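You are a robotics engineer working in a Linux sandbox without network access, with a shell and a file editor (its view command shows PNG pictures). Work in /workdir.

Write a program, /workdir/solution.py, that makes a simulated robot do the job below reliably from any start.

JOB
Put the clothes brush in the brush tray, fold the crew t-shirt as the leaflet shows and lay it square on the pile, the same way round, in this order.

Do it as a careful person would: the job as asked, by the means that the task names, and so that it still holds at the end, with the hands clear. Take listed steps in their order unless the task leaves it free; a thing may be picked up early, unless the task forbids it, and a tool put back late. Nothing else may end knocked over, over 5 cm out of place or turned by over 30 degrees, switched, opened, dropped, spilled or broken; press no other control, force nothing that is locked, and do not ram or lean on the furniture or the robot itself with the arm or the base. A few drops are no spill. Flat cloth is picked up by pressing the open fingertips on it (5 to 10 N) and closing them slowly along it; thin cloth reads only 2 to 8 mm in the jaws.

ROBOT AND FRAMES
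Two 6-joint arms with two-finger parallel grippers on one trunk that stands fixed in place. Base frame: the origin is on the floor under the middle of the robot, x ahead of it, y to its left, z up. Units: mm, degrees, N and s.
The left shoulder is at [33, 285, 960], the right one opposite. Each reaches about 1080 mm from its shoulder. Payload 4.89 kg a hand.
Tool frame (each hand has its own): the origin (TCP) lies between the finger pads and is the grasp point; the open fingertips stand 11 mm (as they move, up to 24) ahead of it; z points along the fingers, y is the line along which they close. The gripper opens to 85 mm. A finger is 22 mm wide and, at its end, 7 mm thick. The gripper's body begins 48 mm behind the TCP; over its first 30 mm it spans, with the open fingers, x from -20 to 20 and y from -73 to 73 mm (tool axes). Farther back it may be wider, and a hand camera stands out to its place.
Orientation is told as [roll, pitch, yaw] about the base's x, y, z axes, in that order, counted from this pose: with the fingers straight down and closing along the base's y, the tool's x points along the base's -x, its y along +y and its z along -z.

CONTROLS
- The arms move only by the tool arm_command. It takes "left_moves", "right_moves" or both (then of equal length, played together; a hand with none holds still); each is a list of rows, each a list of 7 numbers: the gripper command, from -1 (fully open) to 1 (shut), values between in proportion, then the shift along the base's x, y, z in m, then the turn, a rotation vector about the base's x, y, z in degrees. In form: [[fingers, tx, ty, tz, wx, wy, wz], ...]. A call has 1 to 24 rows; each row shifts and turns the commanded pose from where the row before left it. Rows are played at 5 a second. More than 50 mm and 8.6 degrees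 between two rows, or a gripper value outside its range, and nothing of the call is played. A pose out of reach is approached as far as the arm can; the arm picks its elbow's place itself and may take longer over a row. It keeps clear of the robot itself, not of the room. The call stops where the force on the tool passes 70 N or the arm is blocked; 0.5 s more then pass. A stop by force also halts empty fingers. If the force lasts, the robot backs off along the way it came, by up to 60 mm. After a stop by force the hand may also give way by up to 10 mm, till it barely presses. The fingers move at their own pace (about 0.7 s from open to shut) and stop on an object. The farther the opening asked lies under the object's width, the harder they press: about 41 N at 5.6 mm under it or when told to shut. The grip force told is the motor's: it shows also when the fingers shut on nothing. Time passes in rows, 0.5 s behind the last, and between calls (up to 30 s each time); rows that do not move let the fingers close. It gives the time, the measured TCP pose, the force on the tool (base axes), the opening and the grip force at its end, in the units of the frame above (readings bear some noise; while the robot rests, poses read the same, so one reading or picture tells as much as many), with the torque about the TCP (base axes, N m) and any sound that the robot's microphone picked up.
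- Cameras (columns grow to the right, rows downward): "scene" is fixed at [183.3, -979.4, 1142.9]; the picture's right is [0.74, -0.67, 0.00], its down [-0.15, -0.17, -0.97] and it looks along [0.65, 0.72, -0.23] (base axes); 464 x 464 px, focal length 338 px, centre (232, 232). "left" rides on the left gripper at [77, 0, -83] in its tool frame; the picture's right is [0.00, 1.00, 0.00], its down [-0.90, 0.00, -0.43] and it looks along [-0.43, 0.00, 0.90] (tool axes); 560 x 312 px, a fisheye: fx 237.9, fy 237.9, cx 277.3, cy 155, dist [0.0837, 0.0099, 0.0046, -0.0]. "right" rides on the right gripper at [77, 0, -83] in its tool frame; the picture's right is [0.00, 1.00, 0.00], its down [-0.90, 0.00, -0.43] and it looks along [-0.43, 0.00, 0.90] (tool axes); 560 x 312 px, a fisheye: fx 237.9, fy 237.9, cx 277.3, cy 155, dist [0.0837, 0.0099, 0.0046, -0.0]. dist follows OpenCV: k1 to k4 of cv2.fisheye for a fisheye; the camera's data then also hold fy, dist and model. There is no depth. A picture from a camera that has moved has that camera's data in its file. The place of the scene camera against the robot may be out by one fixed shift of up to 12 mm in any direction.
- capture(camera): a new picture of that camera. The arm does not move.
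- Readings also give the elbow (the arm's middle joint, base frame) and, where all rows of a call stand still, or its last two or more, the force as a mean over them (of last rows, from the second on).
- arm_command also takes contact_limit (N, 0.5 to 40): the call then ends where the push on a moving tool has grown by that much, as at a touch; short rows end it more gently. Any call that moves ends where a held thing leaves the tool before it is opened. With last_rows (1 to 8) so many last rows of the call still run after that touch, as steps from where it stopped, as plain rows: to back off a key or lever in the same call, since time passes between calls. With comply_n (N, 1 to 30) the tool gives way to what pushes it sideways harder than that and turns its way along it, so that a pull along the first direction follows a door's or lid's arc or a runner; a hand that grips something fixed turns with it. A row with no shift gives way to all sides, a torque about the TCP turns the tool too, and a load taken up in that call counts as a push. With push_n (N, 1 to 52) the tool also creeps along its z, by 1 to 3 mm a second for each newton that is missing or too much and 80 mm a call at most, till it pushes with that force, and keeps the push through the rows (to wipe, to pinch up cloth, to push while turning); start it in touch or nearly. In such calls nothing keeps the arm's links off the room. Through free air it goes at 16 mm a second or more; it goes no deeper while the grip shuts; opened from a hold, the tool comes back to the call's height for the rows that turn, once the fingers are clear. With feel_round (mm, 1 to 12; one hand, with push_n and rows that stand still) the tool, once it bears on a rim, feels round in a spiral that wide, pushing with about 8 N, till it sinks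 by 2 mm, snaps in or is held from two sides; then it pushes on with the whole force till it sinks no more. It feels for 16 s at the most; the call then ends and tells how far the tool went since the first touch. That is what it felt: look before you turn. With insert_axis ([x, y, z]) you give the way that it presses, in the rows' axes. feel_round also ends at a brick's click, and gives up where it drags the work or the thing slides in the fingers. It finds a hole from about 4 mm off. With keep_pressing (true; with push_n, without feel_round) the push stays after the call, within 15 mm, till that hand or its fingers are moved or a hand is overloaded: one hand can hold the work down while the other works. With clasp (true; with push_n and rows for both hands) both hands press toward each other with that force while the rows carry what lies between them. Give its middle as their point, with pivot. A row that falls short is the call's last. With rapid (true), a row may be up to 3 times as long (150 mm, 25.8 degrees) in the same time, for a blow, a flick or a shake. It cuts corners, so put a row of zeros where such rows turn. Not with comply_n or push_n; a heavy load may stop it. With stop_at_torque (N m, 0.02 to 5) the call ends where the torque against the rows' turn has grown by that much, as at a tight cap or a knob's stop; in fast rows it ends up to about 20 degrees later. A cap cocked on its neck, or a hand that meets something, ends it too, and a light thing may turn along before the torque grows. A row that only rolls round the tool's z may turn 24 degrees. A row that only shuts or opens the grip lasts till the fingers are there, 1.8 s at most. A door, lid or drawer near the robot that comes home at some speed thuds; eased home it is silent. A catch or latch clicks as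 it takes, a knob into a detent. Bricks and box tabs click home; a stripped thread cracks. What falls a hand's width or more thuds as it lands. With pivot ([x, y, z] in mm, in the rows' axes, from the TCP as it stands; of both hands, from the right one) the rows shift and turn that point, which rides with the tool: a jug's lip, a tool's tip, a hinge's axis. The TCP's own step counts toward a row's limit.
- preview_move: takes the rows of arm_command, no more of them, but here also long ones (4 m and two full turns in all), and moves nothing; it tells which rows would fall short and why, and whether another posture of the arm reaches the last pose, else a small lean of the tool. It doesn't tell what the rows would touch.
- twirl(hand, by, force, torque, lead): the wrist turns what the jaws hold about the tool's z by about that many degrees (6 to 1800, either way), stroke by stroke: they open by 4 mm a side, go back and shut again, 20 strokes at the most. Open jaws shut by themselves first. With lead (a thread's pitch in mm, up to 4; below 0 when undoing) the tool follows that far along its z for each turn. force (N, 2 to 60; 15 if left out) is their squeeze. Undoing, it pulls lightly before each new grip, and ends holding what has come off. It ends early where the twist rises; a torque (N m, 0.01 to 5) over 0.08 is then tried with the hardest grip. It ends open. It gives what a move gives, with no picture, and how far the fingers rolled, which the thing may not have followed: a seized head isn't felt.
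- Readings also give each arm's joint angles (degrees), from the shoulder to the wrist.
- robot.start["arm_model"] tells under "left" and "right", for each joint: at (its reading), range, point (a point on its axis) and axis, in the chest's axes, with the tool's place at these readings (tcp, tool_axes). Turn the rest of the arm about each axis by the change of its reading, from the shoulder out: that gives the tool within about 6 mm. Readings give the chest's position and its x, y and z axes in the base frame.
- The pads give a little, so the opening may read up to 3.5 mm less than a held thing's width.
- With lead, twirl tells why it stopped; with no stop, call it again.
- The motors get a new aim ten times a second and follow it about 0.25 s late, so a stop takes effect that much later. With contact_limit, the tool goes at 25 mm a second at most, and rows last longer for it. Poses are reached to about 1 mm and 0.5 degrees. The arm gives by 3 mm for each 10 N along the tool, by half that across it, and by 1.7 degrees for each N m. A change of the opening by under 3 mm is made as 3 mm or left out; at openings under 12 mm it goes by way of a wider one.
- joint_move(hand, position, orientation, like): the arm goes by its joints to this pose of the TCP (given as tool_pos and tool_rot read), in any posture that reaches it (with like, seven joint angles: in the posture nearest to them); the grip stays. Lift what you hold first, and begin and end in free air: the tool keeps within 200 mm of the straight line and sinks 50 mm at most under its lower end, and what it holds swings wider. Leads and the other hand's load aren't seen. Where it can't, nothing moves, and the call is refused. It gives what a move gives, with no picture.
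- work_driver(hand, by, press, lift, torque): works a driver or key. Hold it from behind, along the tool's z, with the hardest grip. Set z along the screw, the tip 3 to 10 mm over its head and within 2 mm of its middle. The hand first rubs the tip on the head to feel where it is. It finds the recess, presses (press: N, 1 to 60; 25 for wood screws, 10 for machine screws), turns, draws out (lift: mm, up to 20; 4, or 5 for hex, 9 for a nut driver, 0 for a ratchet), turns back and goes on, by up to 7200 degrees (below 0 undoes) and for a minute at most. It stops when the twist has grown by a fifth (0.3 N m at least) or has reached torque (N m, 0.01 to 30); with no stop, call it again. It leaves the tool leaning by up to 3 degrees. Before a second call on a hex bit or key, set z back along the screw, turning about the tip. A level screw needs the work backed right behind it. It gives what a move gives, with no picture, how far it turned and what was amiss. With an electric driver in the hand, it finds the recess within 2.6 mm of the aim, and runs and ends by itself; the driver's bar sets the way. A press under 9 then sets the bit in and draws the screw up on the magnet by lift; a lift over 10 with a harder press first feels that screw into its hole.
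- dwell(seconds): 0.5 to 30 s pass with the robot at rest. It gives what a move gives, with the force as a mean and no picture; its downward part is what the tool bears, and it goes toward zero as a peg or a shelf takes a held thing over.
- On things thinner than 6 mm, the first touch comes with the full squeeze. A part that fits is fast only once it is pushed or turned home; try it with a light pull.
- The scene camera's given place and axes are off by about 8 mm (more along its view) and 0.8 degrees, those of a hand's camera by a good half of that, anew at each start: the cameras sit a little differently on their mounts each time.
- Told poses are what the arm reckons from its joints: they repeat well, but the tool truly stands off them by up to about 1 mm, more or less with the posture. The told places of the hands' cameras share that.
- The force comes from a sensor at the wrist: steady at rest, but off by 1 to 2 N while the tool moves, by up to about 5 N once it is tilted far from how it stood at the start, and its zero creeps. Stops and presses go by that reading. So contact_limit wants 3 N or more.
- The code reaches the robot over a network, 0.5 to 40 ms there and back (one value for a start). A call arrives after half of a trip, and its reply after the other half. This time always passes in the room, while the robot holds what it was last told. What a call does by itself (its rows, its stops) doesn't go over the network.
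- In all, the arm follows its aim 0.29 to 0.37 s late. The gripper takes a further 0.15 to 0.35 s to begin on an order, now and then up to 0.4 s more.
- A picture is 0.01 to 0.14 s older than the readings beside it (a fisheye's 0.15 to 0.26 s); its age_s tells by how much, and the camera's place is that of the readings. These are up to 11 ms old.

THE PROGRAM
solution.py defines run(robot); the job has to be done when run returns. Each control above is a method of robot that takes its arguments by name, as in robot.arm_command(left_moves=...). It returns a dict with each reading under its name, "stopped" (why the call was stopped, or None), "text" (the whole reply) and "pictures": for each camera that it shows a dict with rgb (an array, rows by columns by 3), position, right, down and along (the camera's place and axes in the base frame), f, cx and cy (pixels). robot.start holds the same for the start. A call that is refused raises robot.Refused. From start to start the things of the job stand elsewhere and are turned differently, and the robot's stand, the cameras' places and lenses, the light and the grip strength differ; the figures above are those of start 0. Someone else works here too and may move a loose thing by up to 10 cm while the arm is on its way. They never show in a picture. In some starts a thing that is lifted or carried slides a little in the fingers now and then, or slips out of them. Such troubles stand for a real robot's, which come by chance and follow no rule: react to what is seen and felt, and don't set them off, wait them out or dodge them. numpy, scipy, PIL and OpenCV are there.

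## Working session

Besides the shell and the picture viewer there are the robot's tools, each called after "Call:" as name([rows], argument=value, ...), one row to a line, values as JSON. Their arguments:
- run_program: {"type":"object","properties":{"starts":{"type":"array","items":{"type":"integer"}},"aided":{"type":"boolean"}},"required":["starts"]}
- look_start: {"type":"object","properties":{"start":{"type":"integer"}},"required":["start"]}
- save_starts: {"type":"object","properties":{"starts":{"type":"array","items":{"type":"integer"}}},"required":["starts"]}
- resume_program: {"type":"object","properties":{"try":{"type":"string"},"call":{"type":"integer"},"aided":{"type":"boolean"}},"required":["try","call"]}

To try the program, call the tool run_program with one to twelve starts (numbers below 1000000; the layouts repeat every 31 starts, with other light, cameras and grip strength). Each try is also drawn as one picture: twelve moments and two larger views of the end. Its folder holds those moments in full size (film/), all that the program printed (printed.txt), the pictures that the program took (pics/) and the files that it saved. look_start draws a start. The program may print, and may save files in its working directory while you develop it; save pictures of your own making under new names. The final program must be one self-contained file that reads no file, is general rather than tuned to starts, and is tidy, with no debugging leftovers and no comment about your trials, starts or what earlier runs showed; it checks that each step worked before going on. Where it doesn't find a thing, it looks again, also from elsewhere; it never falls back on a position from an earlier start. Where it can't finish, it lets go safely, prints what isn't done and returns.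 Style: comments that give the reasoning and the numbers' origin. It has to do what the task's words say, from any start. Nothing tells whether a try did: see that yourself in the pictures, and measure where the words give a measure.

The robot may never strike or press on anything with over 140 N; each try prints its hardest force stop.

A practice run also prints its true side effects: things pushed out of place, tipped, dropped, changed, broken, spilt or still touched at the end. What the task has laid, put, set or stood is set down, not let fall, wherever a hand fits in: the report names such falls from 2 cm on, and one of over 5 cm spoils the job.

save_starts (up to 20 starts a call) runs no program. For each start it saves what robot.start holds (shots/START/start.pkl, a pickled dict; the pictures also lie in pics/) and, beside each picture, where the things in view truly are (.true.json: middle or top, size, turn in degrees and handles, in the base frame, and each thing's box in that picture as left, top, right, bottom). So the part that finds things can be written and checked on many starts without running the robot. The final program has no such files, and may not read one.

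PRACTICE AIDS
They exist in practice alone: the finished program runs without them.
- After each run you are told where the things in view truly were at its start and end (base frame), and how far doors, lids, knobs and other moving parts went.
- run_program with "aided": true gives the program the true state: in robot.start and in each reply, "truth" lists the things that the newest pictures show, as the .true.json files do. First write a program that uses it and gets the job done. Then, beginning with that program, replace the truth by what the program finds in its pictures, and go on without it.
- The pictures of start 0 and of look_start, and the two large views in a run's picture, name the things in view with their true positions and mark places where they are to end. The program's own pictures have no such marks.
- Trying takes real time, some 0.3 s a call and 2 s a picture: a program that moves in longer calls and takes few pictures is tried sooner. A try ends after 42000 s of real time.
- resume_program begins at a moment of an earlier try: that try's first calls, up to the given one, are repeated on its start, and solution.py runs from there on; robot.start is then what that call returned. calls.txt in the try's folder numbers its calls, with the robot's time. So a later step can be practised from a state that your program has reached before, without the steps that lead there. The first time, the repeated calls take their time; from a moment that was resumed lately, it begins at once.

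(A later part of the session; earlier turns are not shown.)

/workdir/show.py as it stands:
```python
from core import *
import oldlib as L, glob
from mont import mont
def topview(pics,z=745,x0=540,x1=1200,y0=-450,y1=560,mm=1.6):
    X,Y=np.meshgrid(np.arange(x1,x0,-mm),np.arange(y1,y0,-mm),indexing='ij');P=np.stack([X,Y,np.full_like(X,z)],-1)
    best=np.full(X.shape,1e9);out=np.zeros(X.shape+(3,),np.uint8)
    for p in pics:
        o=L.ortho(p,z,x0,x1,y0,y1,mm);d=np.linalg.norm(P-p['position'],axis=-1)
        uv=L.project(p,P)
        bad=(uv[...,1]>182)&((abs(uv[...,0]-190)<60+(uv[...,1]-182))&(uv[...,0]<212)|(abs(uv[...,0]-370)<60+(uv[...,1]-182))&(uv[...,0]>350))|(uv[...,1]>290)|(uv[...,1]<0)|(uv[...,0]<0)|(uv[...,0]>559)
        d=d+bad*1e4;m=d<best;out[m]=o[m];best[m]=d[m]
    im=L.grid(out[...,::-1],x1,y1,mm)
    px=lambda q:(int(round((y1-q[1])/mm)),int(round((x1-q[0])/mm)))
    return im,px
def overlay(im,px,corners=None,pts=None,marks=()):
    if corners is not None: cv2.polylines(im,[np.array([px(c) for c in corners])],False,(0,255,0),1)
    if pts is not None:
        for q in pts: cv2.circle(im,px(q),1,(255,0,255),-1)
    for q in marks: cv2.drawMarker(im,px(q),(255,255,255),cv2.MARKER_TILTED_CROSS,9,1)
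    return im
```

View /workdir/v/a.png

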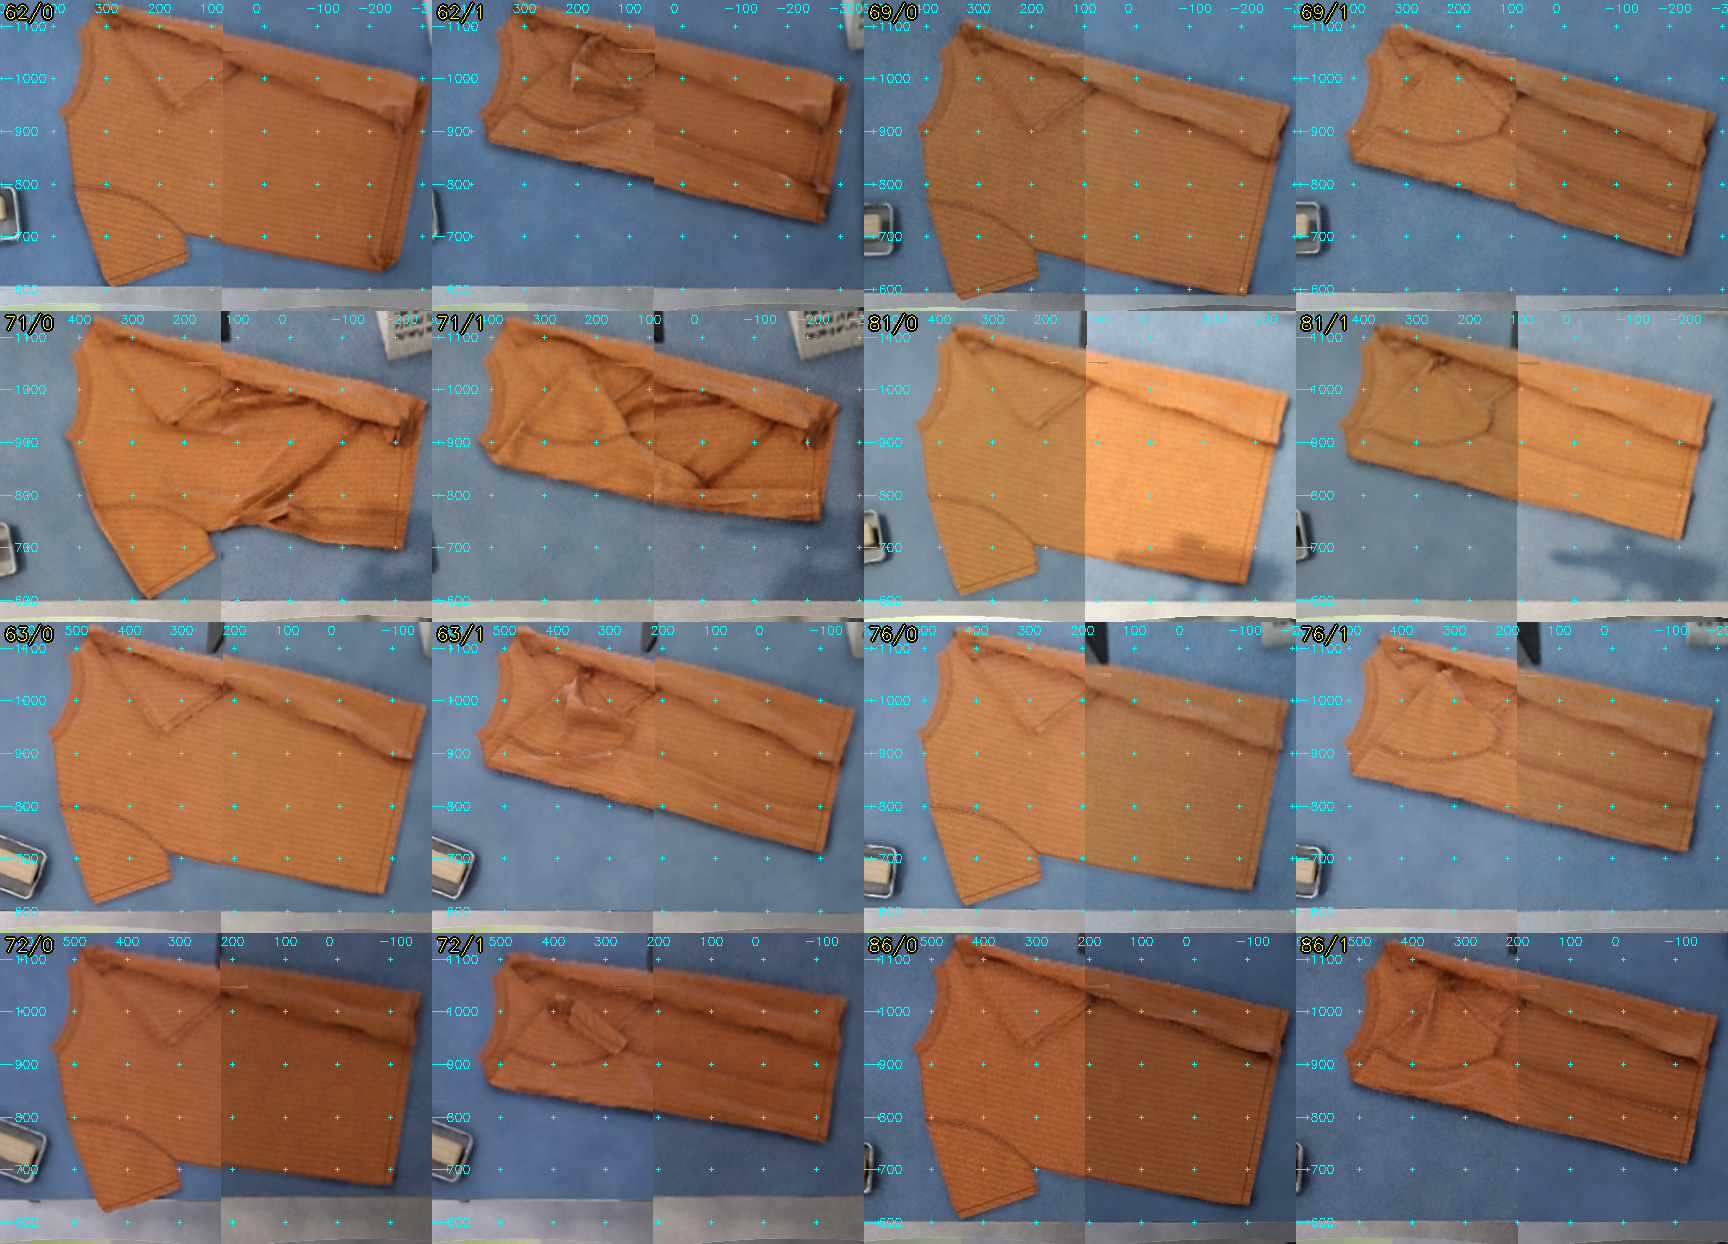

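View /workdir/v/b.png

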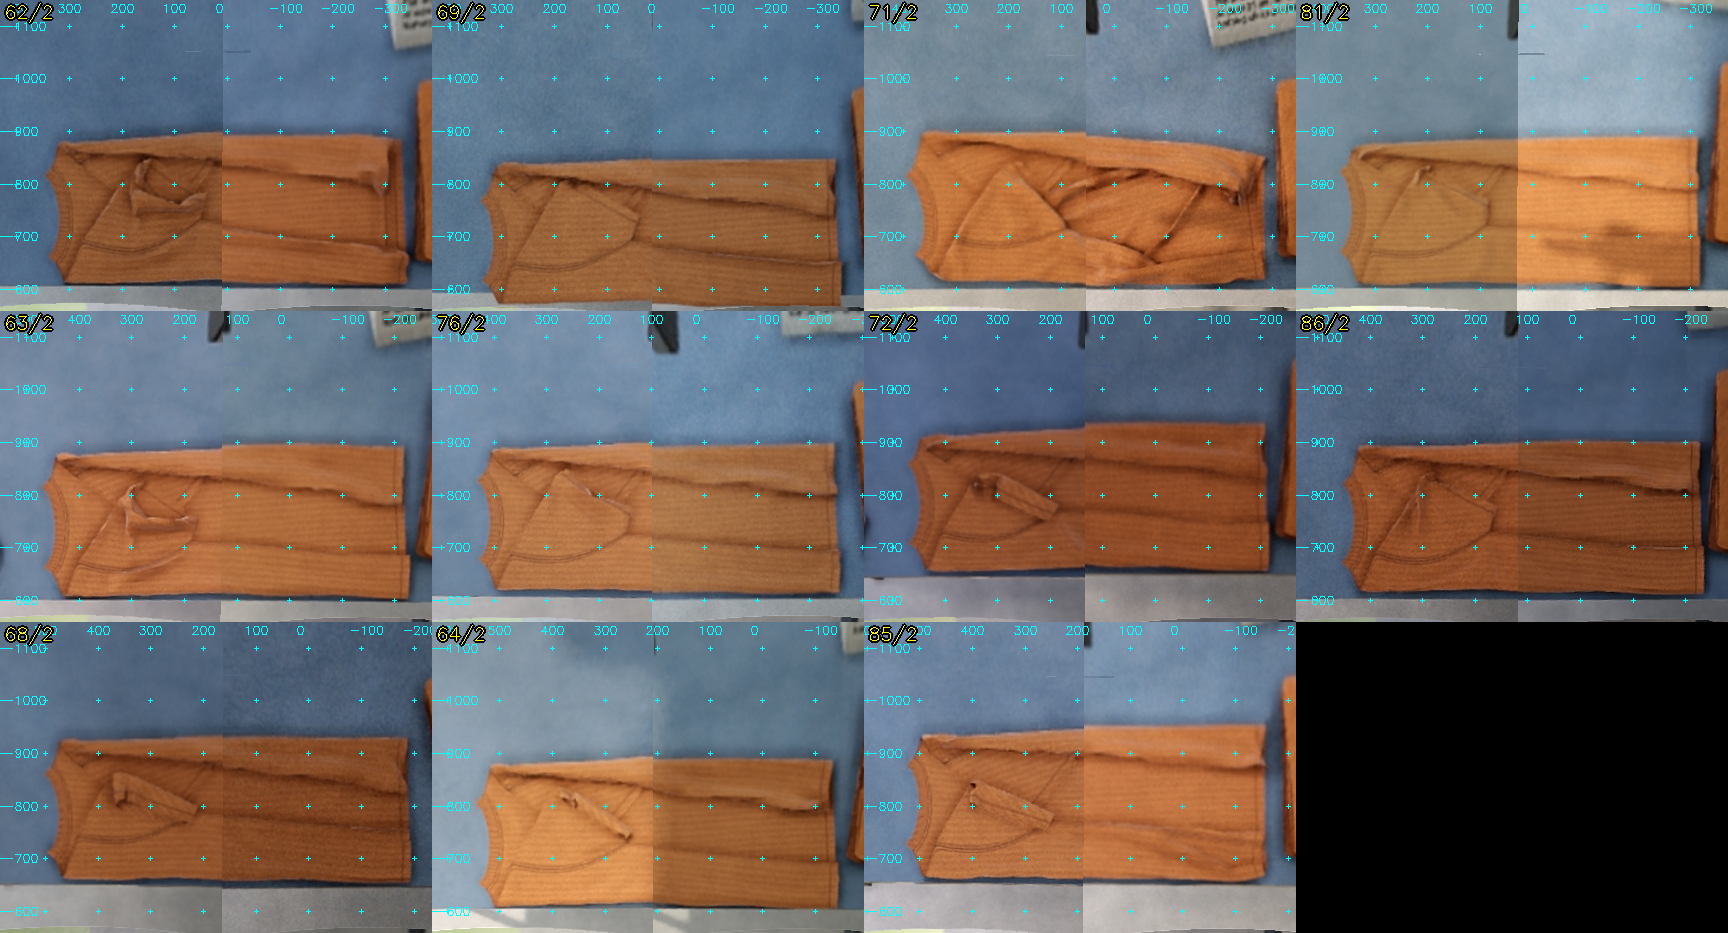

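```bash
cd /workdir && python3 steps.py 016 v/a.png 3 8 71 81 63 76; python3 steps.py 016 v/b.png 3 8 72 86 68 64 85; for s in 71 81 63 76 72 86 68 64 85; do echo == $s; head -1 runs/016_start$s/log.txt | sed 's/.*g5/g5/';  sed -n '/fold_in_half/,$p' runs/016_start$s/log.txt | grep -E "^==|FIT|!off|gather|hem |print|pinched|share" | cut -c1-170 | sed 's/F\[[^]]*\]//g; s/real=[0-9]*//' | head -16; done 2>&1 | cut -c1-150
```

```text
== 71
g5': ('slope', 24, 40, 34, 0, 48, 0), 'sweep': 45, 'g6': 30, 'g7': ('fold', 40, 46), 'g8': (70, 0)}
== fold_in_half
  gather 0 tilts [17, 17]
  pinched t=186.1  l:[863.6 356.3 756.8]  gap 2.7/28.6 r:[653.8 337.9 756. ]  gap 3.1/28.5 
  hem 531.9010852742381 [ nan  nan  nan  nan  nan  nan  nan  nan 14.9 16.9 14.9 14.2 13.9 14.  14.2 14.8]
  FIT   [ 734.6 -220.2  -88.4  129.9  123.6 -148.5 -156.5  328.   340.4] seen 0.6 good 0.52
== turn_round
  FIT   [ 988.5 -143.    -0.3  134.3  132.2 -150.7 -161.8  325.4  334.4] seen 0.82 good 0.71
== lift_onto_pile
  pinched t=230.1  l:[ 689.1 -229.5  760.6]  gap 6.8/23.8 r:[ 901.9 -250.6  760. ]  gap 7.1/15.2 
  share 0.5399999999999996
== square_up
  guess [ 998.7 -309.1] 1.2554148811895605 print [ 992.9 -274.5] 9.25541488118956 0.6875787973403931 home [1007.4 -450.6] 2.6089337602436125
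  guess [1007.4 -450.6] 2.6089337602436125 print [1007.9 -347.1] 0.10893376024361245 0.4694681763648987 home [1007.4 -450.6] 2.6089337602436125
   !off right  [ 403.6 -466.6  860. ] [ 467.1 -474.5  892.4]
== 81
g5': ('slope', 24, 32, 26, 12, 48, 1), 'sweep': 0, 'g6': 30, 'g7': ('side', 40, 32), 'g8': (30, 1)}
== fold_in_half
  gather 0 tilts [17, 17]
   !off left stopped in row 2 (right hand): the held thing left the tool; the commanded pose is now the [844.5 341.6 757.6] [845.2 342.8 757.7]
   !off right stopped in row 2 (right hand): the held thing left the tool; the commanded pose is now the [647.7 336.3 756. ] [648.5 336.3 755.9]
  pinched t=167.7  l:[845.2 342.8 757.7]  gap 2.1/33.7 r:[648.5 336.3 755.9]  gap 0.0/26.1 stopped in row 2 (right hand): the 
   !off right  [647.9 321.1 780.9] [648.1 326.  802.7]
  pinched t=173.7  l:[845.3 342.8 757.7]  gap 2.1/34.2 r:[647.8 321.5 760.2]  gap 3.3/10.5 
  hem 580.3894873388314 [ nan  nan  nan  nan  nan  nan  7.3  8.9 22.6 23.5 12.8 10.3  8.4 19.7  9.6 10.9]
  FIT   [ 758.4 -266.2  -92.7  133.3  138.  -125.4 -140.7  337.2  345.9] seen 0.54 good 0.41
  FIT   [ 758.4 -266.2  -92.7  133.3  138.  -125.4 -140.7  337.2  345.9] seen 0.0 good 0.0
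== turn_round
   !off left  [ 734.1 -151.7  738.7] [ 717.3 -113.2  741.3]
   !off right  [ 968.8 -105.2  745.5] [ 960.3 -116.9  747.5]
  FIT   [1107.3 -189.6  -16.   135.8  147.6 -123.8 -151.6  339.6  343.2] seen 0.55 good 0.39
== lift_onto_pile
  pinched t=244.2  l:[ 771.3 -247.2  758.7]  gap 4.5/34.3 r:[ 987.8 -298.2  758.1]  gap 3.3/34.4 
== 63
g5': ('slope', 24, 40, 46, 0, 48, 1), 'sweep': 45, 'g6': 0, 'g7': ('one', 50, 40), 'g8': (30, 0)}
== fold_in_half
  gather 0 tilts [16, 38]
  pinched t=167.3  l:[838.3 424.2 756.9]  gap 3.5/26.0 r:[652.3 423.4 761. ]  gap 1.9/25.2 
  hem 580.4319044145151 [ nan  nan  nan  nan  nan  nan 18.2 22.  27.5 33.7 19.3 20.  20.4 24.1 25.  28.8]
  FIT   [ 758.3 -178.7  -93.   127.6  134.1 -144.6 -147.2  346.9  332. ] seen 0.62 good 0.51
  FIT   [ 741.3 -205.5  -94.8  127.6  133.9 -146.9 -144.7  358.9  325.8] seen 0.58 good 0.42
== turn_round
  FIT   [1037.6 -115.3  -11.6  139.5  136.1 -154.6 -146.9  359.9  331.5] seen 0.9 good 0.65
== lift_onto_pile
  pinched t=233.5  l:[ 600.2   50.9 1097. ]  gap 84.8/0.1 r:[ 824.1 -193.5  756.6]  gap 6.7/25.5 
  share 1.0
== square_up
  guess [1017.4 -420.4] -6.07730173268697 print [1023.2 -355. ] -2.07730173268697 0.3512028455734253 home [1017.4 -420.4] -6.07730173268697
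   !off right  [ 409.7 -349.2  860. ] [ 460.9 -363.6  888.3]
== 76
g5': ('slope', 24, 28, 22, 0, 48, 0), 'sweep': 0, 'g6': 0, 'g7': ('side', 40, 46), 'g8': (70, 1)}
== fold_in_half
  gather 60 tilts [17, 17]
  gathered [746.6 375.2] [732.  391.9  92.7]
  pinched t=191.4  l:[838.  384.  757.3]  gap 3.3/19.9 r:[633.2 360.4 756.8]  gap 1.1/19.7 
  hem 579.4983855775505 [ nan  nan  nan  nan  nan  nan 15.4 16.   5.3  8.3  9.5  2.3  2.3  3.2  7.3  5. ]
  FIT   [ 760.5 -192.8  -94.8  131.8  136.9 -131.6 -142.8  341.7  335.3] seen 0.66 good 0.59
== turn_round
  FIT   [ 989.4  -91.7    4.6  135.8  133.5 -136.2 -140.   342.9  335.9] seen 0.94 good 0.83
== lift_onto_pile
  pinched t=236.7  l:[ 686.2 -223.8  761.2]  gap 6.4/15.3 r:[ 912.2 -211.3  758.2]  gap 5.9/8.3 
  share 0.5999999999999996
== square_up
  guess [1017.7 -281.8] 6.315670167659337 print [1010.1 -258.2] 8.815670167659338 0.6007220149040222 home [1036.6 -408.6] 7.491133751666483
   !off right stopped in row 4 (right hand): the held thing left the tool; the commanded pose is now the [ 887.5 -539.3  782.8] [ 874.1 -457.4  781.2]
  guess [1036.6 -408.6] 7.491133751666483 print [1064.6 -443.6] 0.4911337516664833 0.5737069845199585 home [1036.6 -408.6] 7.491133751666483
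   !off right stopped in row 2 (right hand): the held thing left the tool; the commanded pose is now the [ 786.6 -329.7  777.2] [ 800.7 -332.3  782.5]
== 72
g5': ('slope', 35, 36, 30, 0, 0, 0), 'sweep': 45, 'g6': 30, 'g7': ('side', 50, 40), 'g8': (30, 1)}
== fold_in_half
  gather 30 tilts [17, 40]
  gathered [789.1 438.6] [778.6 452.9  94.5]
  pinched t=184.7  l:[873.5 439.2 757.3]  gap 1.9/41.8 r:[690.5 420.4 760.1]  gap 2.6/42.0 
  hem 574.2832253283106 [40.8 41.7 29.7 27.7 26.2 36.3 23.4 28.1  nan  nan  nan  nan -5.4  nan  nan  nan]
  FIT   [ 820.5 -192.1  -91.   126.5  131.9 -131.7 -136.5  346.2  358.5] seen 0.4 good 0.32
== turn_round
   !off left stopped in row 6 (left hand): the arm was blocked (arm near the other arm); the commanded  [727.  -72.2 742.7] [723.4 -23.8 746.2]
   !off right stopped in row 6 (left hand): the arm was blocked (arm near the other arm); the commanded  [972.8 -28.6 749.2] [967.3 -53.6 751.5]
  FIT   [1029.5 -120.5  -14.5  134.2  133.7 -134.1 -136.4  350.5  351.3] seen 0.65 good 0.55
== lift_onto_pile
  pinched t=225.9  l:[ 692.8 -152.7  755.1]  gap 4.8/41.8 r:[ 918.3 -214.2  757.2]  gap 4.5/11.5 
  share 0.7999999999999998
== square_up
  guess [1053.6 -340. ] -5.98075395351907 print [1040.6 -318.5] -1.98075395351907 0.5652707815170288 home [1059.6 -394.9] -3.846826069751026
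  guess [1059.6 -394.9] -3.846826069751026 print [1039.1 -318. ] -1.346826069751026 0.6259527802467346 home [1059.6 -394.9] -3.846826069751026
== 86
g5': ('corner', 50, 40, 38, 0, 0, 1), 'sweep': 0, 'g6': 0, 'g7': ('fold', 40, 46), 'g8': (30, 0)}
== fold_in_half
  gather 0 tilts [17, 26]
  pinched t=166.9  l:[860.1 409.  757.4]  gap 6.1/18.4 r:[647.7 406.7 758.3]  gap 4.3/8.0 
  hem 576.2591472037709 [17.  19.1 10.4  9.4 10.5 15.8 13.1 19.1  nan  nan  nan  nan  nan  nan  nan  nan]
  FIT   [ 756.  -173.5  -93.3  128.8  132.4 -141.5 -152.4  321.2  312.4] seen 0.64 good 0.61
  FIT   [ 801.1 -198.1  -95.3  127.1  126.9 -146.  -147.4  321.2  312.5] seen 0.21 good 0.2
== turn_round
   !off left  [741.4 -54.2 739.3] [741.1 -39.5 741.2]
  FIT   [1058.4  -79.7    3.2  128.5  128.7 -147.3 -147.4  321.1  312.6] seen 0.3 good 0.19
== lift_onto_pile
   !off left  [ 768.4 -179.5  782.8] [ 764.1 -167.5  830.2]
   !off right  [ 979.2 -186.8  783.1] [ 976.3 -191.2  826.9]
   !off left  [ 768.4 -179.5  747.8] [ 765.2 -167.7  825.4]
   !off right  [ 979.1 -184.9  748.1] [ 976.6 -190.6  814.7]
  pinched t=237.6  l:[ 764.7 -168.4  829.9]  gap 0.0/26.7 r:[ 976.5 -190.7  818.9]  gap 0.0/26.4 
   !off left stopped in row 1 (left hand): the arm was blocked (arm near the other arm); the commanded  [ 782.4 -178.8  782.8] [ 764.7 -168.3  829.9]
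== 68
g5': ('corner', 50, 34, 32, 0, -60, 0), 'sweep': 0, 'g6': 0, 'g7': ('side', 40, 32), 'g8': (70, 1)}
== fold_in_half
  gather 30 tilts [17, 40]
  gathered [784.1 468.5] [779.3 487.6  93.2]
  pinched t=199.5  l:[897.5 450.8 758.3]  gap 3.5/28.7 r:[697.2 435.6 761.6]  gap 3.5/29.0 
  hem 583.0096430692316 [nan nan nan 16. nan nan nan nan nan nan nan nan nan nan nan nan]
  FIT   [ 793.8 -132.3  -92.6  122.8  125.3 -134.3 -147.6  325.9  329.2] seen 0.62 good 0.56
== turn_round
   !off left  [701.3 -85.2 743.5] [701.5 -41.9 746.2]
   !off right  [913.7 -38.1 746.2] [914.9 -46.6 748.9]
  FIT   [ 999.1  -67.8   -1.   135.3  122.2 -135.8 -151.8  327.1  329. ] seen 0.94 good 0.87
== lift_onto_pile
  pinched t=240.6  l:[ 701.6 -164.7  756.9]  gap 5.5/28.9 r:[ 912.6 -186.4  755.7]  gap 3.2/28.8 
  share 0.6399999999999997
== square_up
  guess [1042.7 -248.9] 7.623530434150155 print [1033.3 -229.8] 10.123530434150155 0.6006686687469482 home [1067.2 -350.8] 12.49099075275198
  guess [1067.2 -350.8] 12.49099075275198 print [1066.9 -384.3] 18.49099075275198 0.2602479159832001 home [1067.2 -350.8] 12.49099075275198
== 64
g5': ('slope', 30, 36, 30, 0, 55, 1), 'sweep': 45, 'g6': 30, 'g7': ('one', 50, 40), 'g8': (70, 0)}
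== fold_in_half
  gather 80 tilts [17, 38]
  gathered [724.7 465.2] [726.5 491.6  96.6]
  pinched t=175.9  l:[838.1 463.2 758.9]  gap 2.0/25.0 r:[650.8 454.9 763.1]  gap 3.5/25.7 
  hem 583.7064761332339 [  nan   nan   nan   nan   nan   nan   0.8  -6.3   9.5   7.5   8.2  -5.1  -7.4  -9.7  -9.8 -14.6]
  FIT   [ 738.9  -73.8  -88.9  119.9  122.3 -161.5 -149.6  339.8  329.2] seen 0.72 good 0.61
  FIT   [ 732.9 -113.   -88.9  119.9  122.2 -167.4 -147.1  343.1  314.8] seen 0.59 good 0.42
== turn_round
   !off left  [719.4  -5.3 746.6] [711.7  12.7 747.8]
   !off right  [943.9  28.2 750.9] [937.2  19.2 750.2]
  FIT   [ 994.8  -57.3  -17.1  130.   127.  -171.8 -154.7  345.9  314.5] seen 0.76 good 0.62
== lift_onto_pile
  pinched t=243.8  l:[ 599.4  126.3 1094.5]  gap 85.0/0.2 r:[ 780.1 -110.4  755.5]  gap 6.6/10.9 
  share 1.0
== square_up
  guess [1010.8 -357.4] -6.8448623782524365 print [1046.  -344.4] 0.6551376217475635 0.2683820128440857 home [1010.8 -357.4] -6.8448623782524365
== 85
g5': ('slope', 30, 36, 30, 10, 55, 0), 'sweep': 0, 'g6': 30, 'g7': ('side', 40, 46), 'g8': (30, 1)}
== fold_in_half
  gather 90 tilts [17, 40]
  gathered [796.3 432.8] [793.6 446.1  90.7]
  pinched t=178.3  l:[887.5 418.9 757.9]  gap 4.8/30.2 r:[701.8 399.4 760.9]  gap 2.5/29.3 
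  hem 575.543554353576 [ nan  nan  nan  nan  nan -7.  -2.3 -4.4 -0.1 -3.  -0.  -3.8 -4.3 -4.4  3.3 -2. ]
  FIT   [ 821.  -105.2  -92.1  136.9  143.  -131.5 -136.5  353.   324.6] seen 0.55 good 0.51
== turn_round
   !off left stopped in row 5 (left hand): the arm was blocked (arm near the other arm); the commanded  [713.3 -33.6 743.2] [711.2  38.  746.2]
   !off right stopped in row 5 (left hand): the arm was blocked (arm near the other arm); the commanded  [938.5  38.8 750.4] [939.8  10.3 751.1]
  FIT   [1006.   -34.2  -16.8  149.7  138.9 -135.1 -138.3  355.8  322.4] seen 0.78 good 0.62
== lift_onto_pile
  pinched t=216.3  l:[664.2 -45.2 761.2]  gap 6.0/10.2 r:[ 888.1 -131.9  760.4]  gap 4.5/30.1 
  share 0.94
== square_up
  guess [1052.1 -296.7] 1.929589800040148 print [1034.5 -224.8] 11.929589800040148 0.5445419549942017 home [1055.  -313.4] 3.1276709452094735
  guess [1055.  -313.4] 3.1276709452094735 print [1044.2 -261.4] 11.127670945209474 0.495394229888916 home [1055.  -313.4] 3.1276709452094735
```

View /workdir/v/a.png

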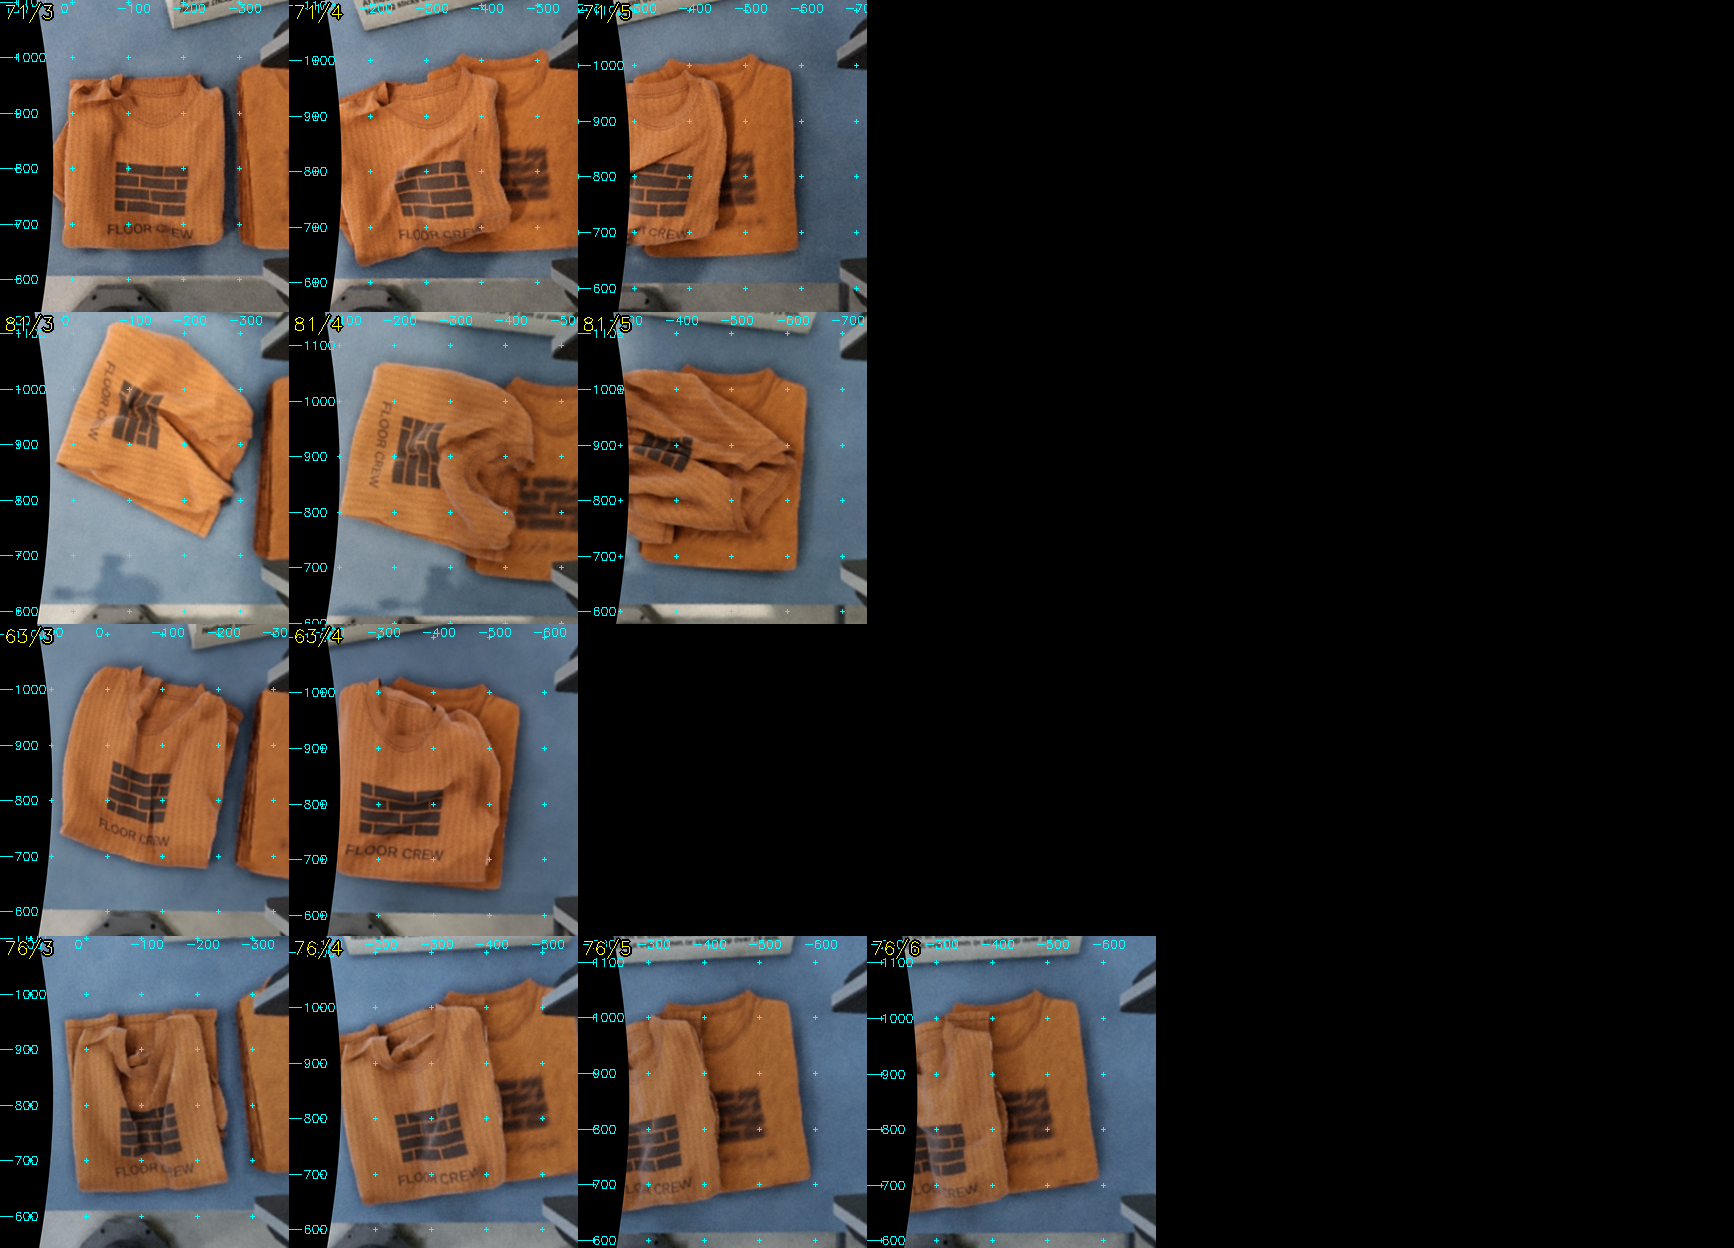

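View /workdir/v/b.png

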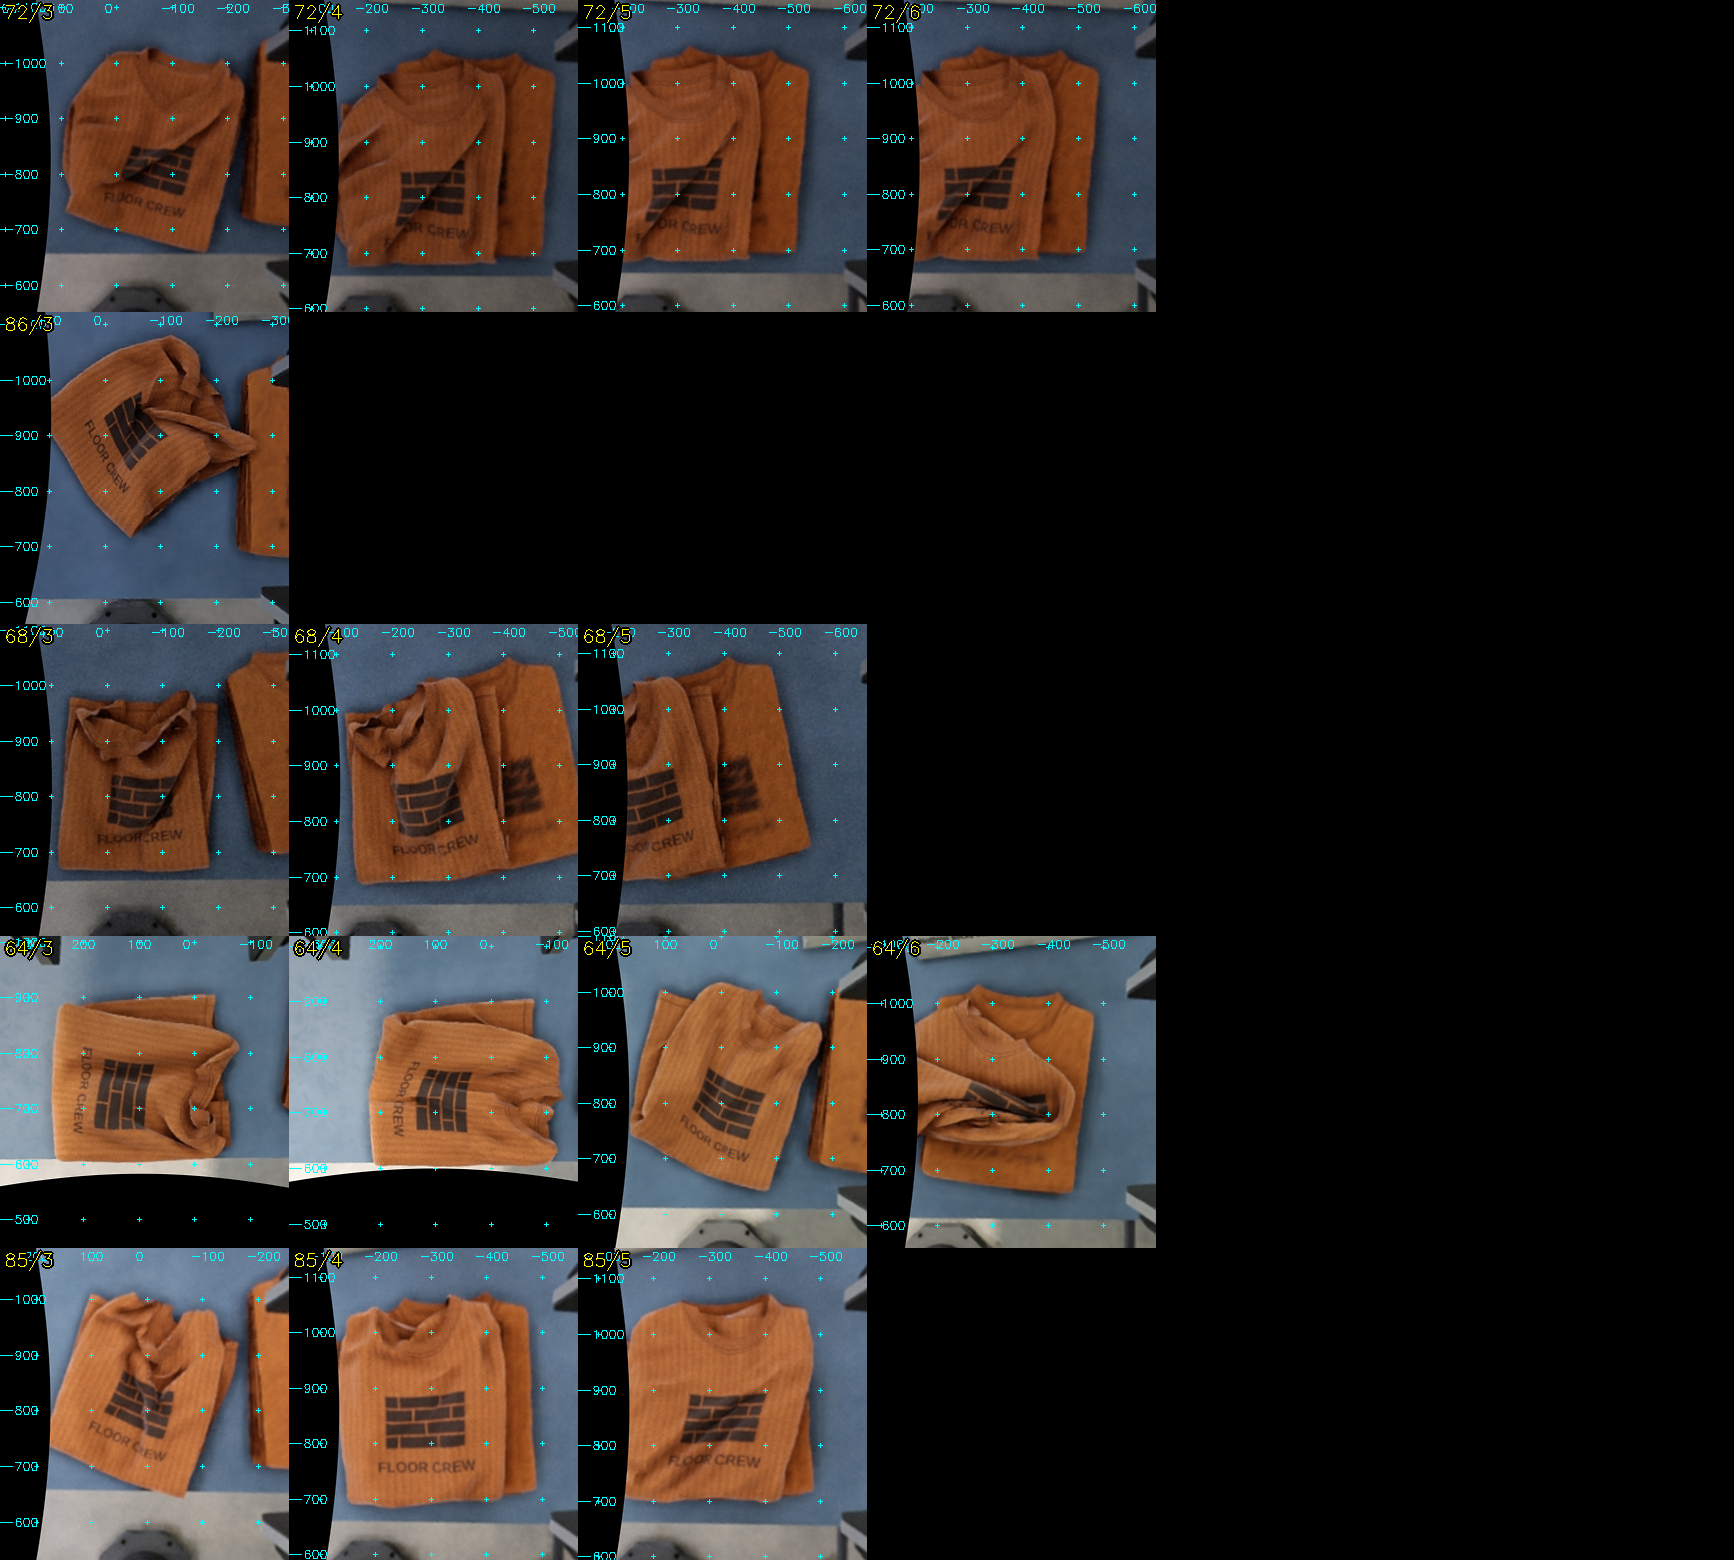

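```bash
cd /workdir; ls; wc -l *.py
```

```text
arms.py
core.py
dev.py
find.py
flags.py
job.py
job_012.py
job_only.py
last.py
lib.py
main.py
mk.sh
mock.py
mock2.py
mont.py
oldlib.py
pics
q1.py
rel.py
runs
shots
show.py
solution.py
start0
steps.py
t1.py
t2.py
t3.py
t4.py
t5.py
t6.py
top.py
v
   132 arms.py
   159 core.py
    20 dev.py
   208 find.py
     1 flags.py
   620 job.py
   500 job_012.py
   467 job_only.py
     8 last.py
   119 lib.py
    22 main.py
    30 mock.py
    27 mock2.py
    16 mont.py
   119 oldlib.py
    22 q1.py
    10 rel.py
    20 show.py
  1140 solution.py
    27 steps.py
    28 t1.py
    20 t2.py
    10 t3.py
    17 t4.py
     9 t5.py
    12 t6.py
    16 top.py
  3779 total
```

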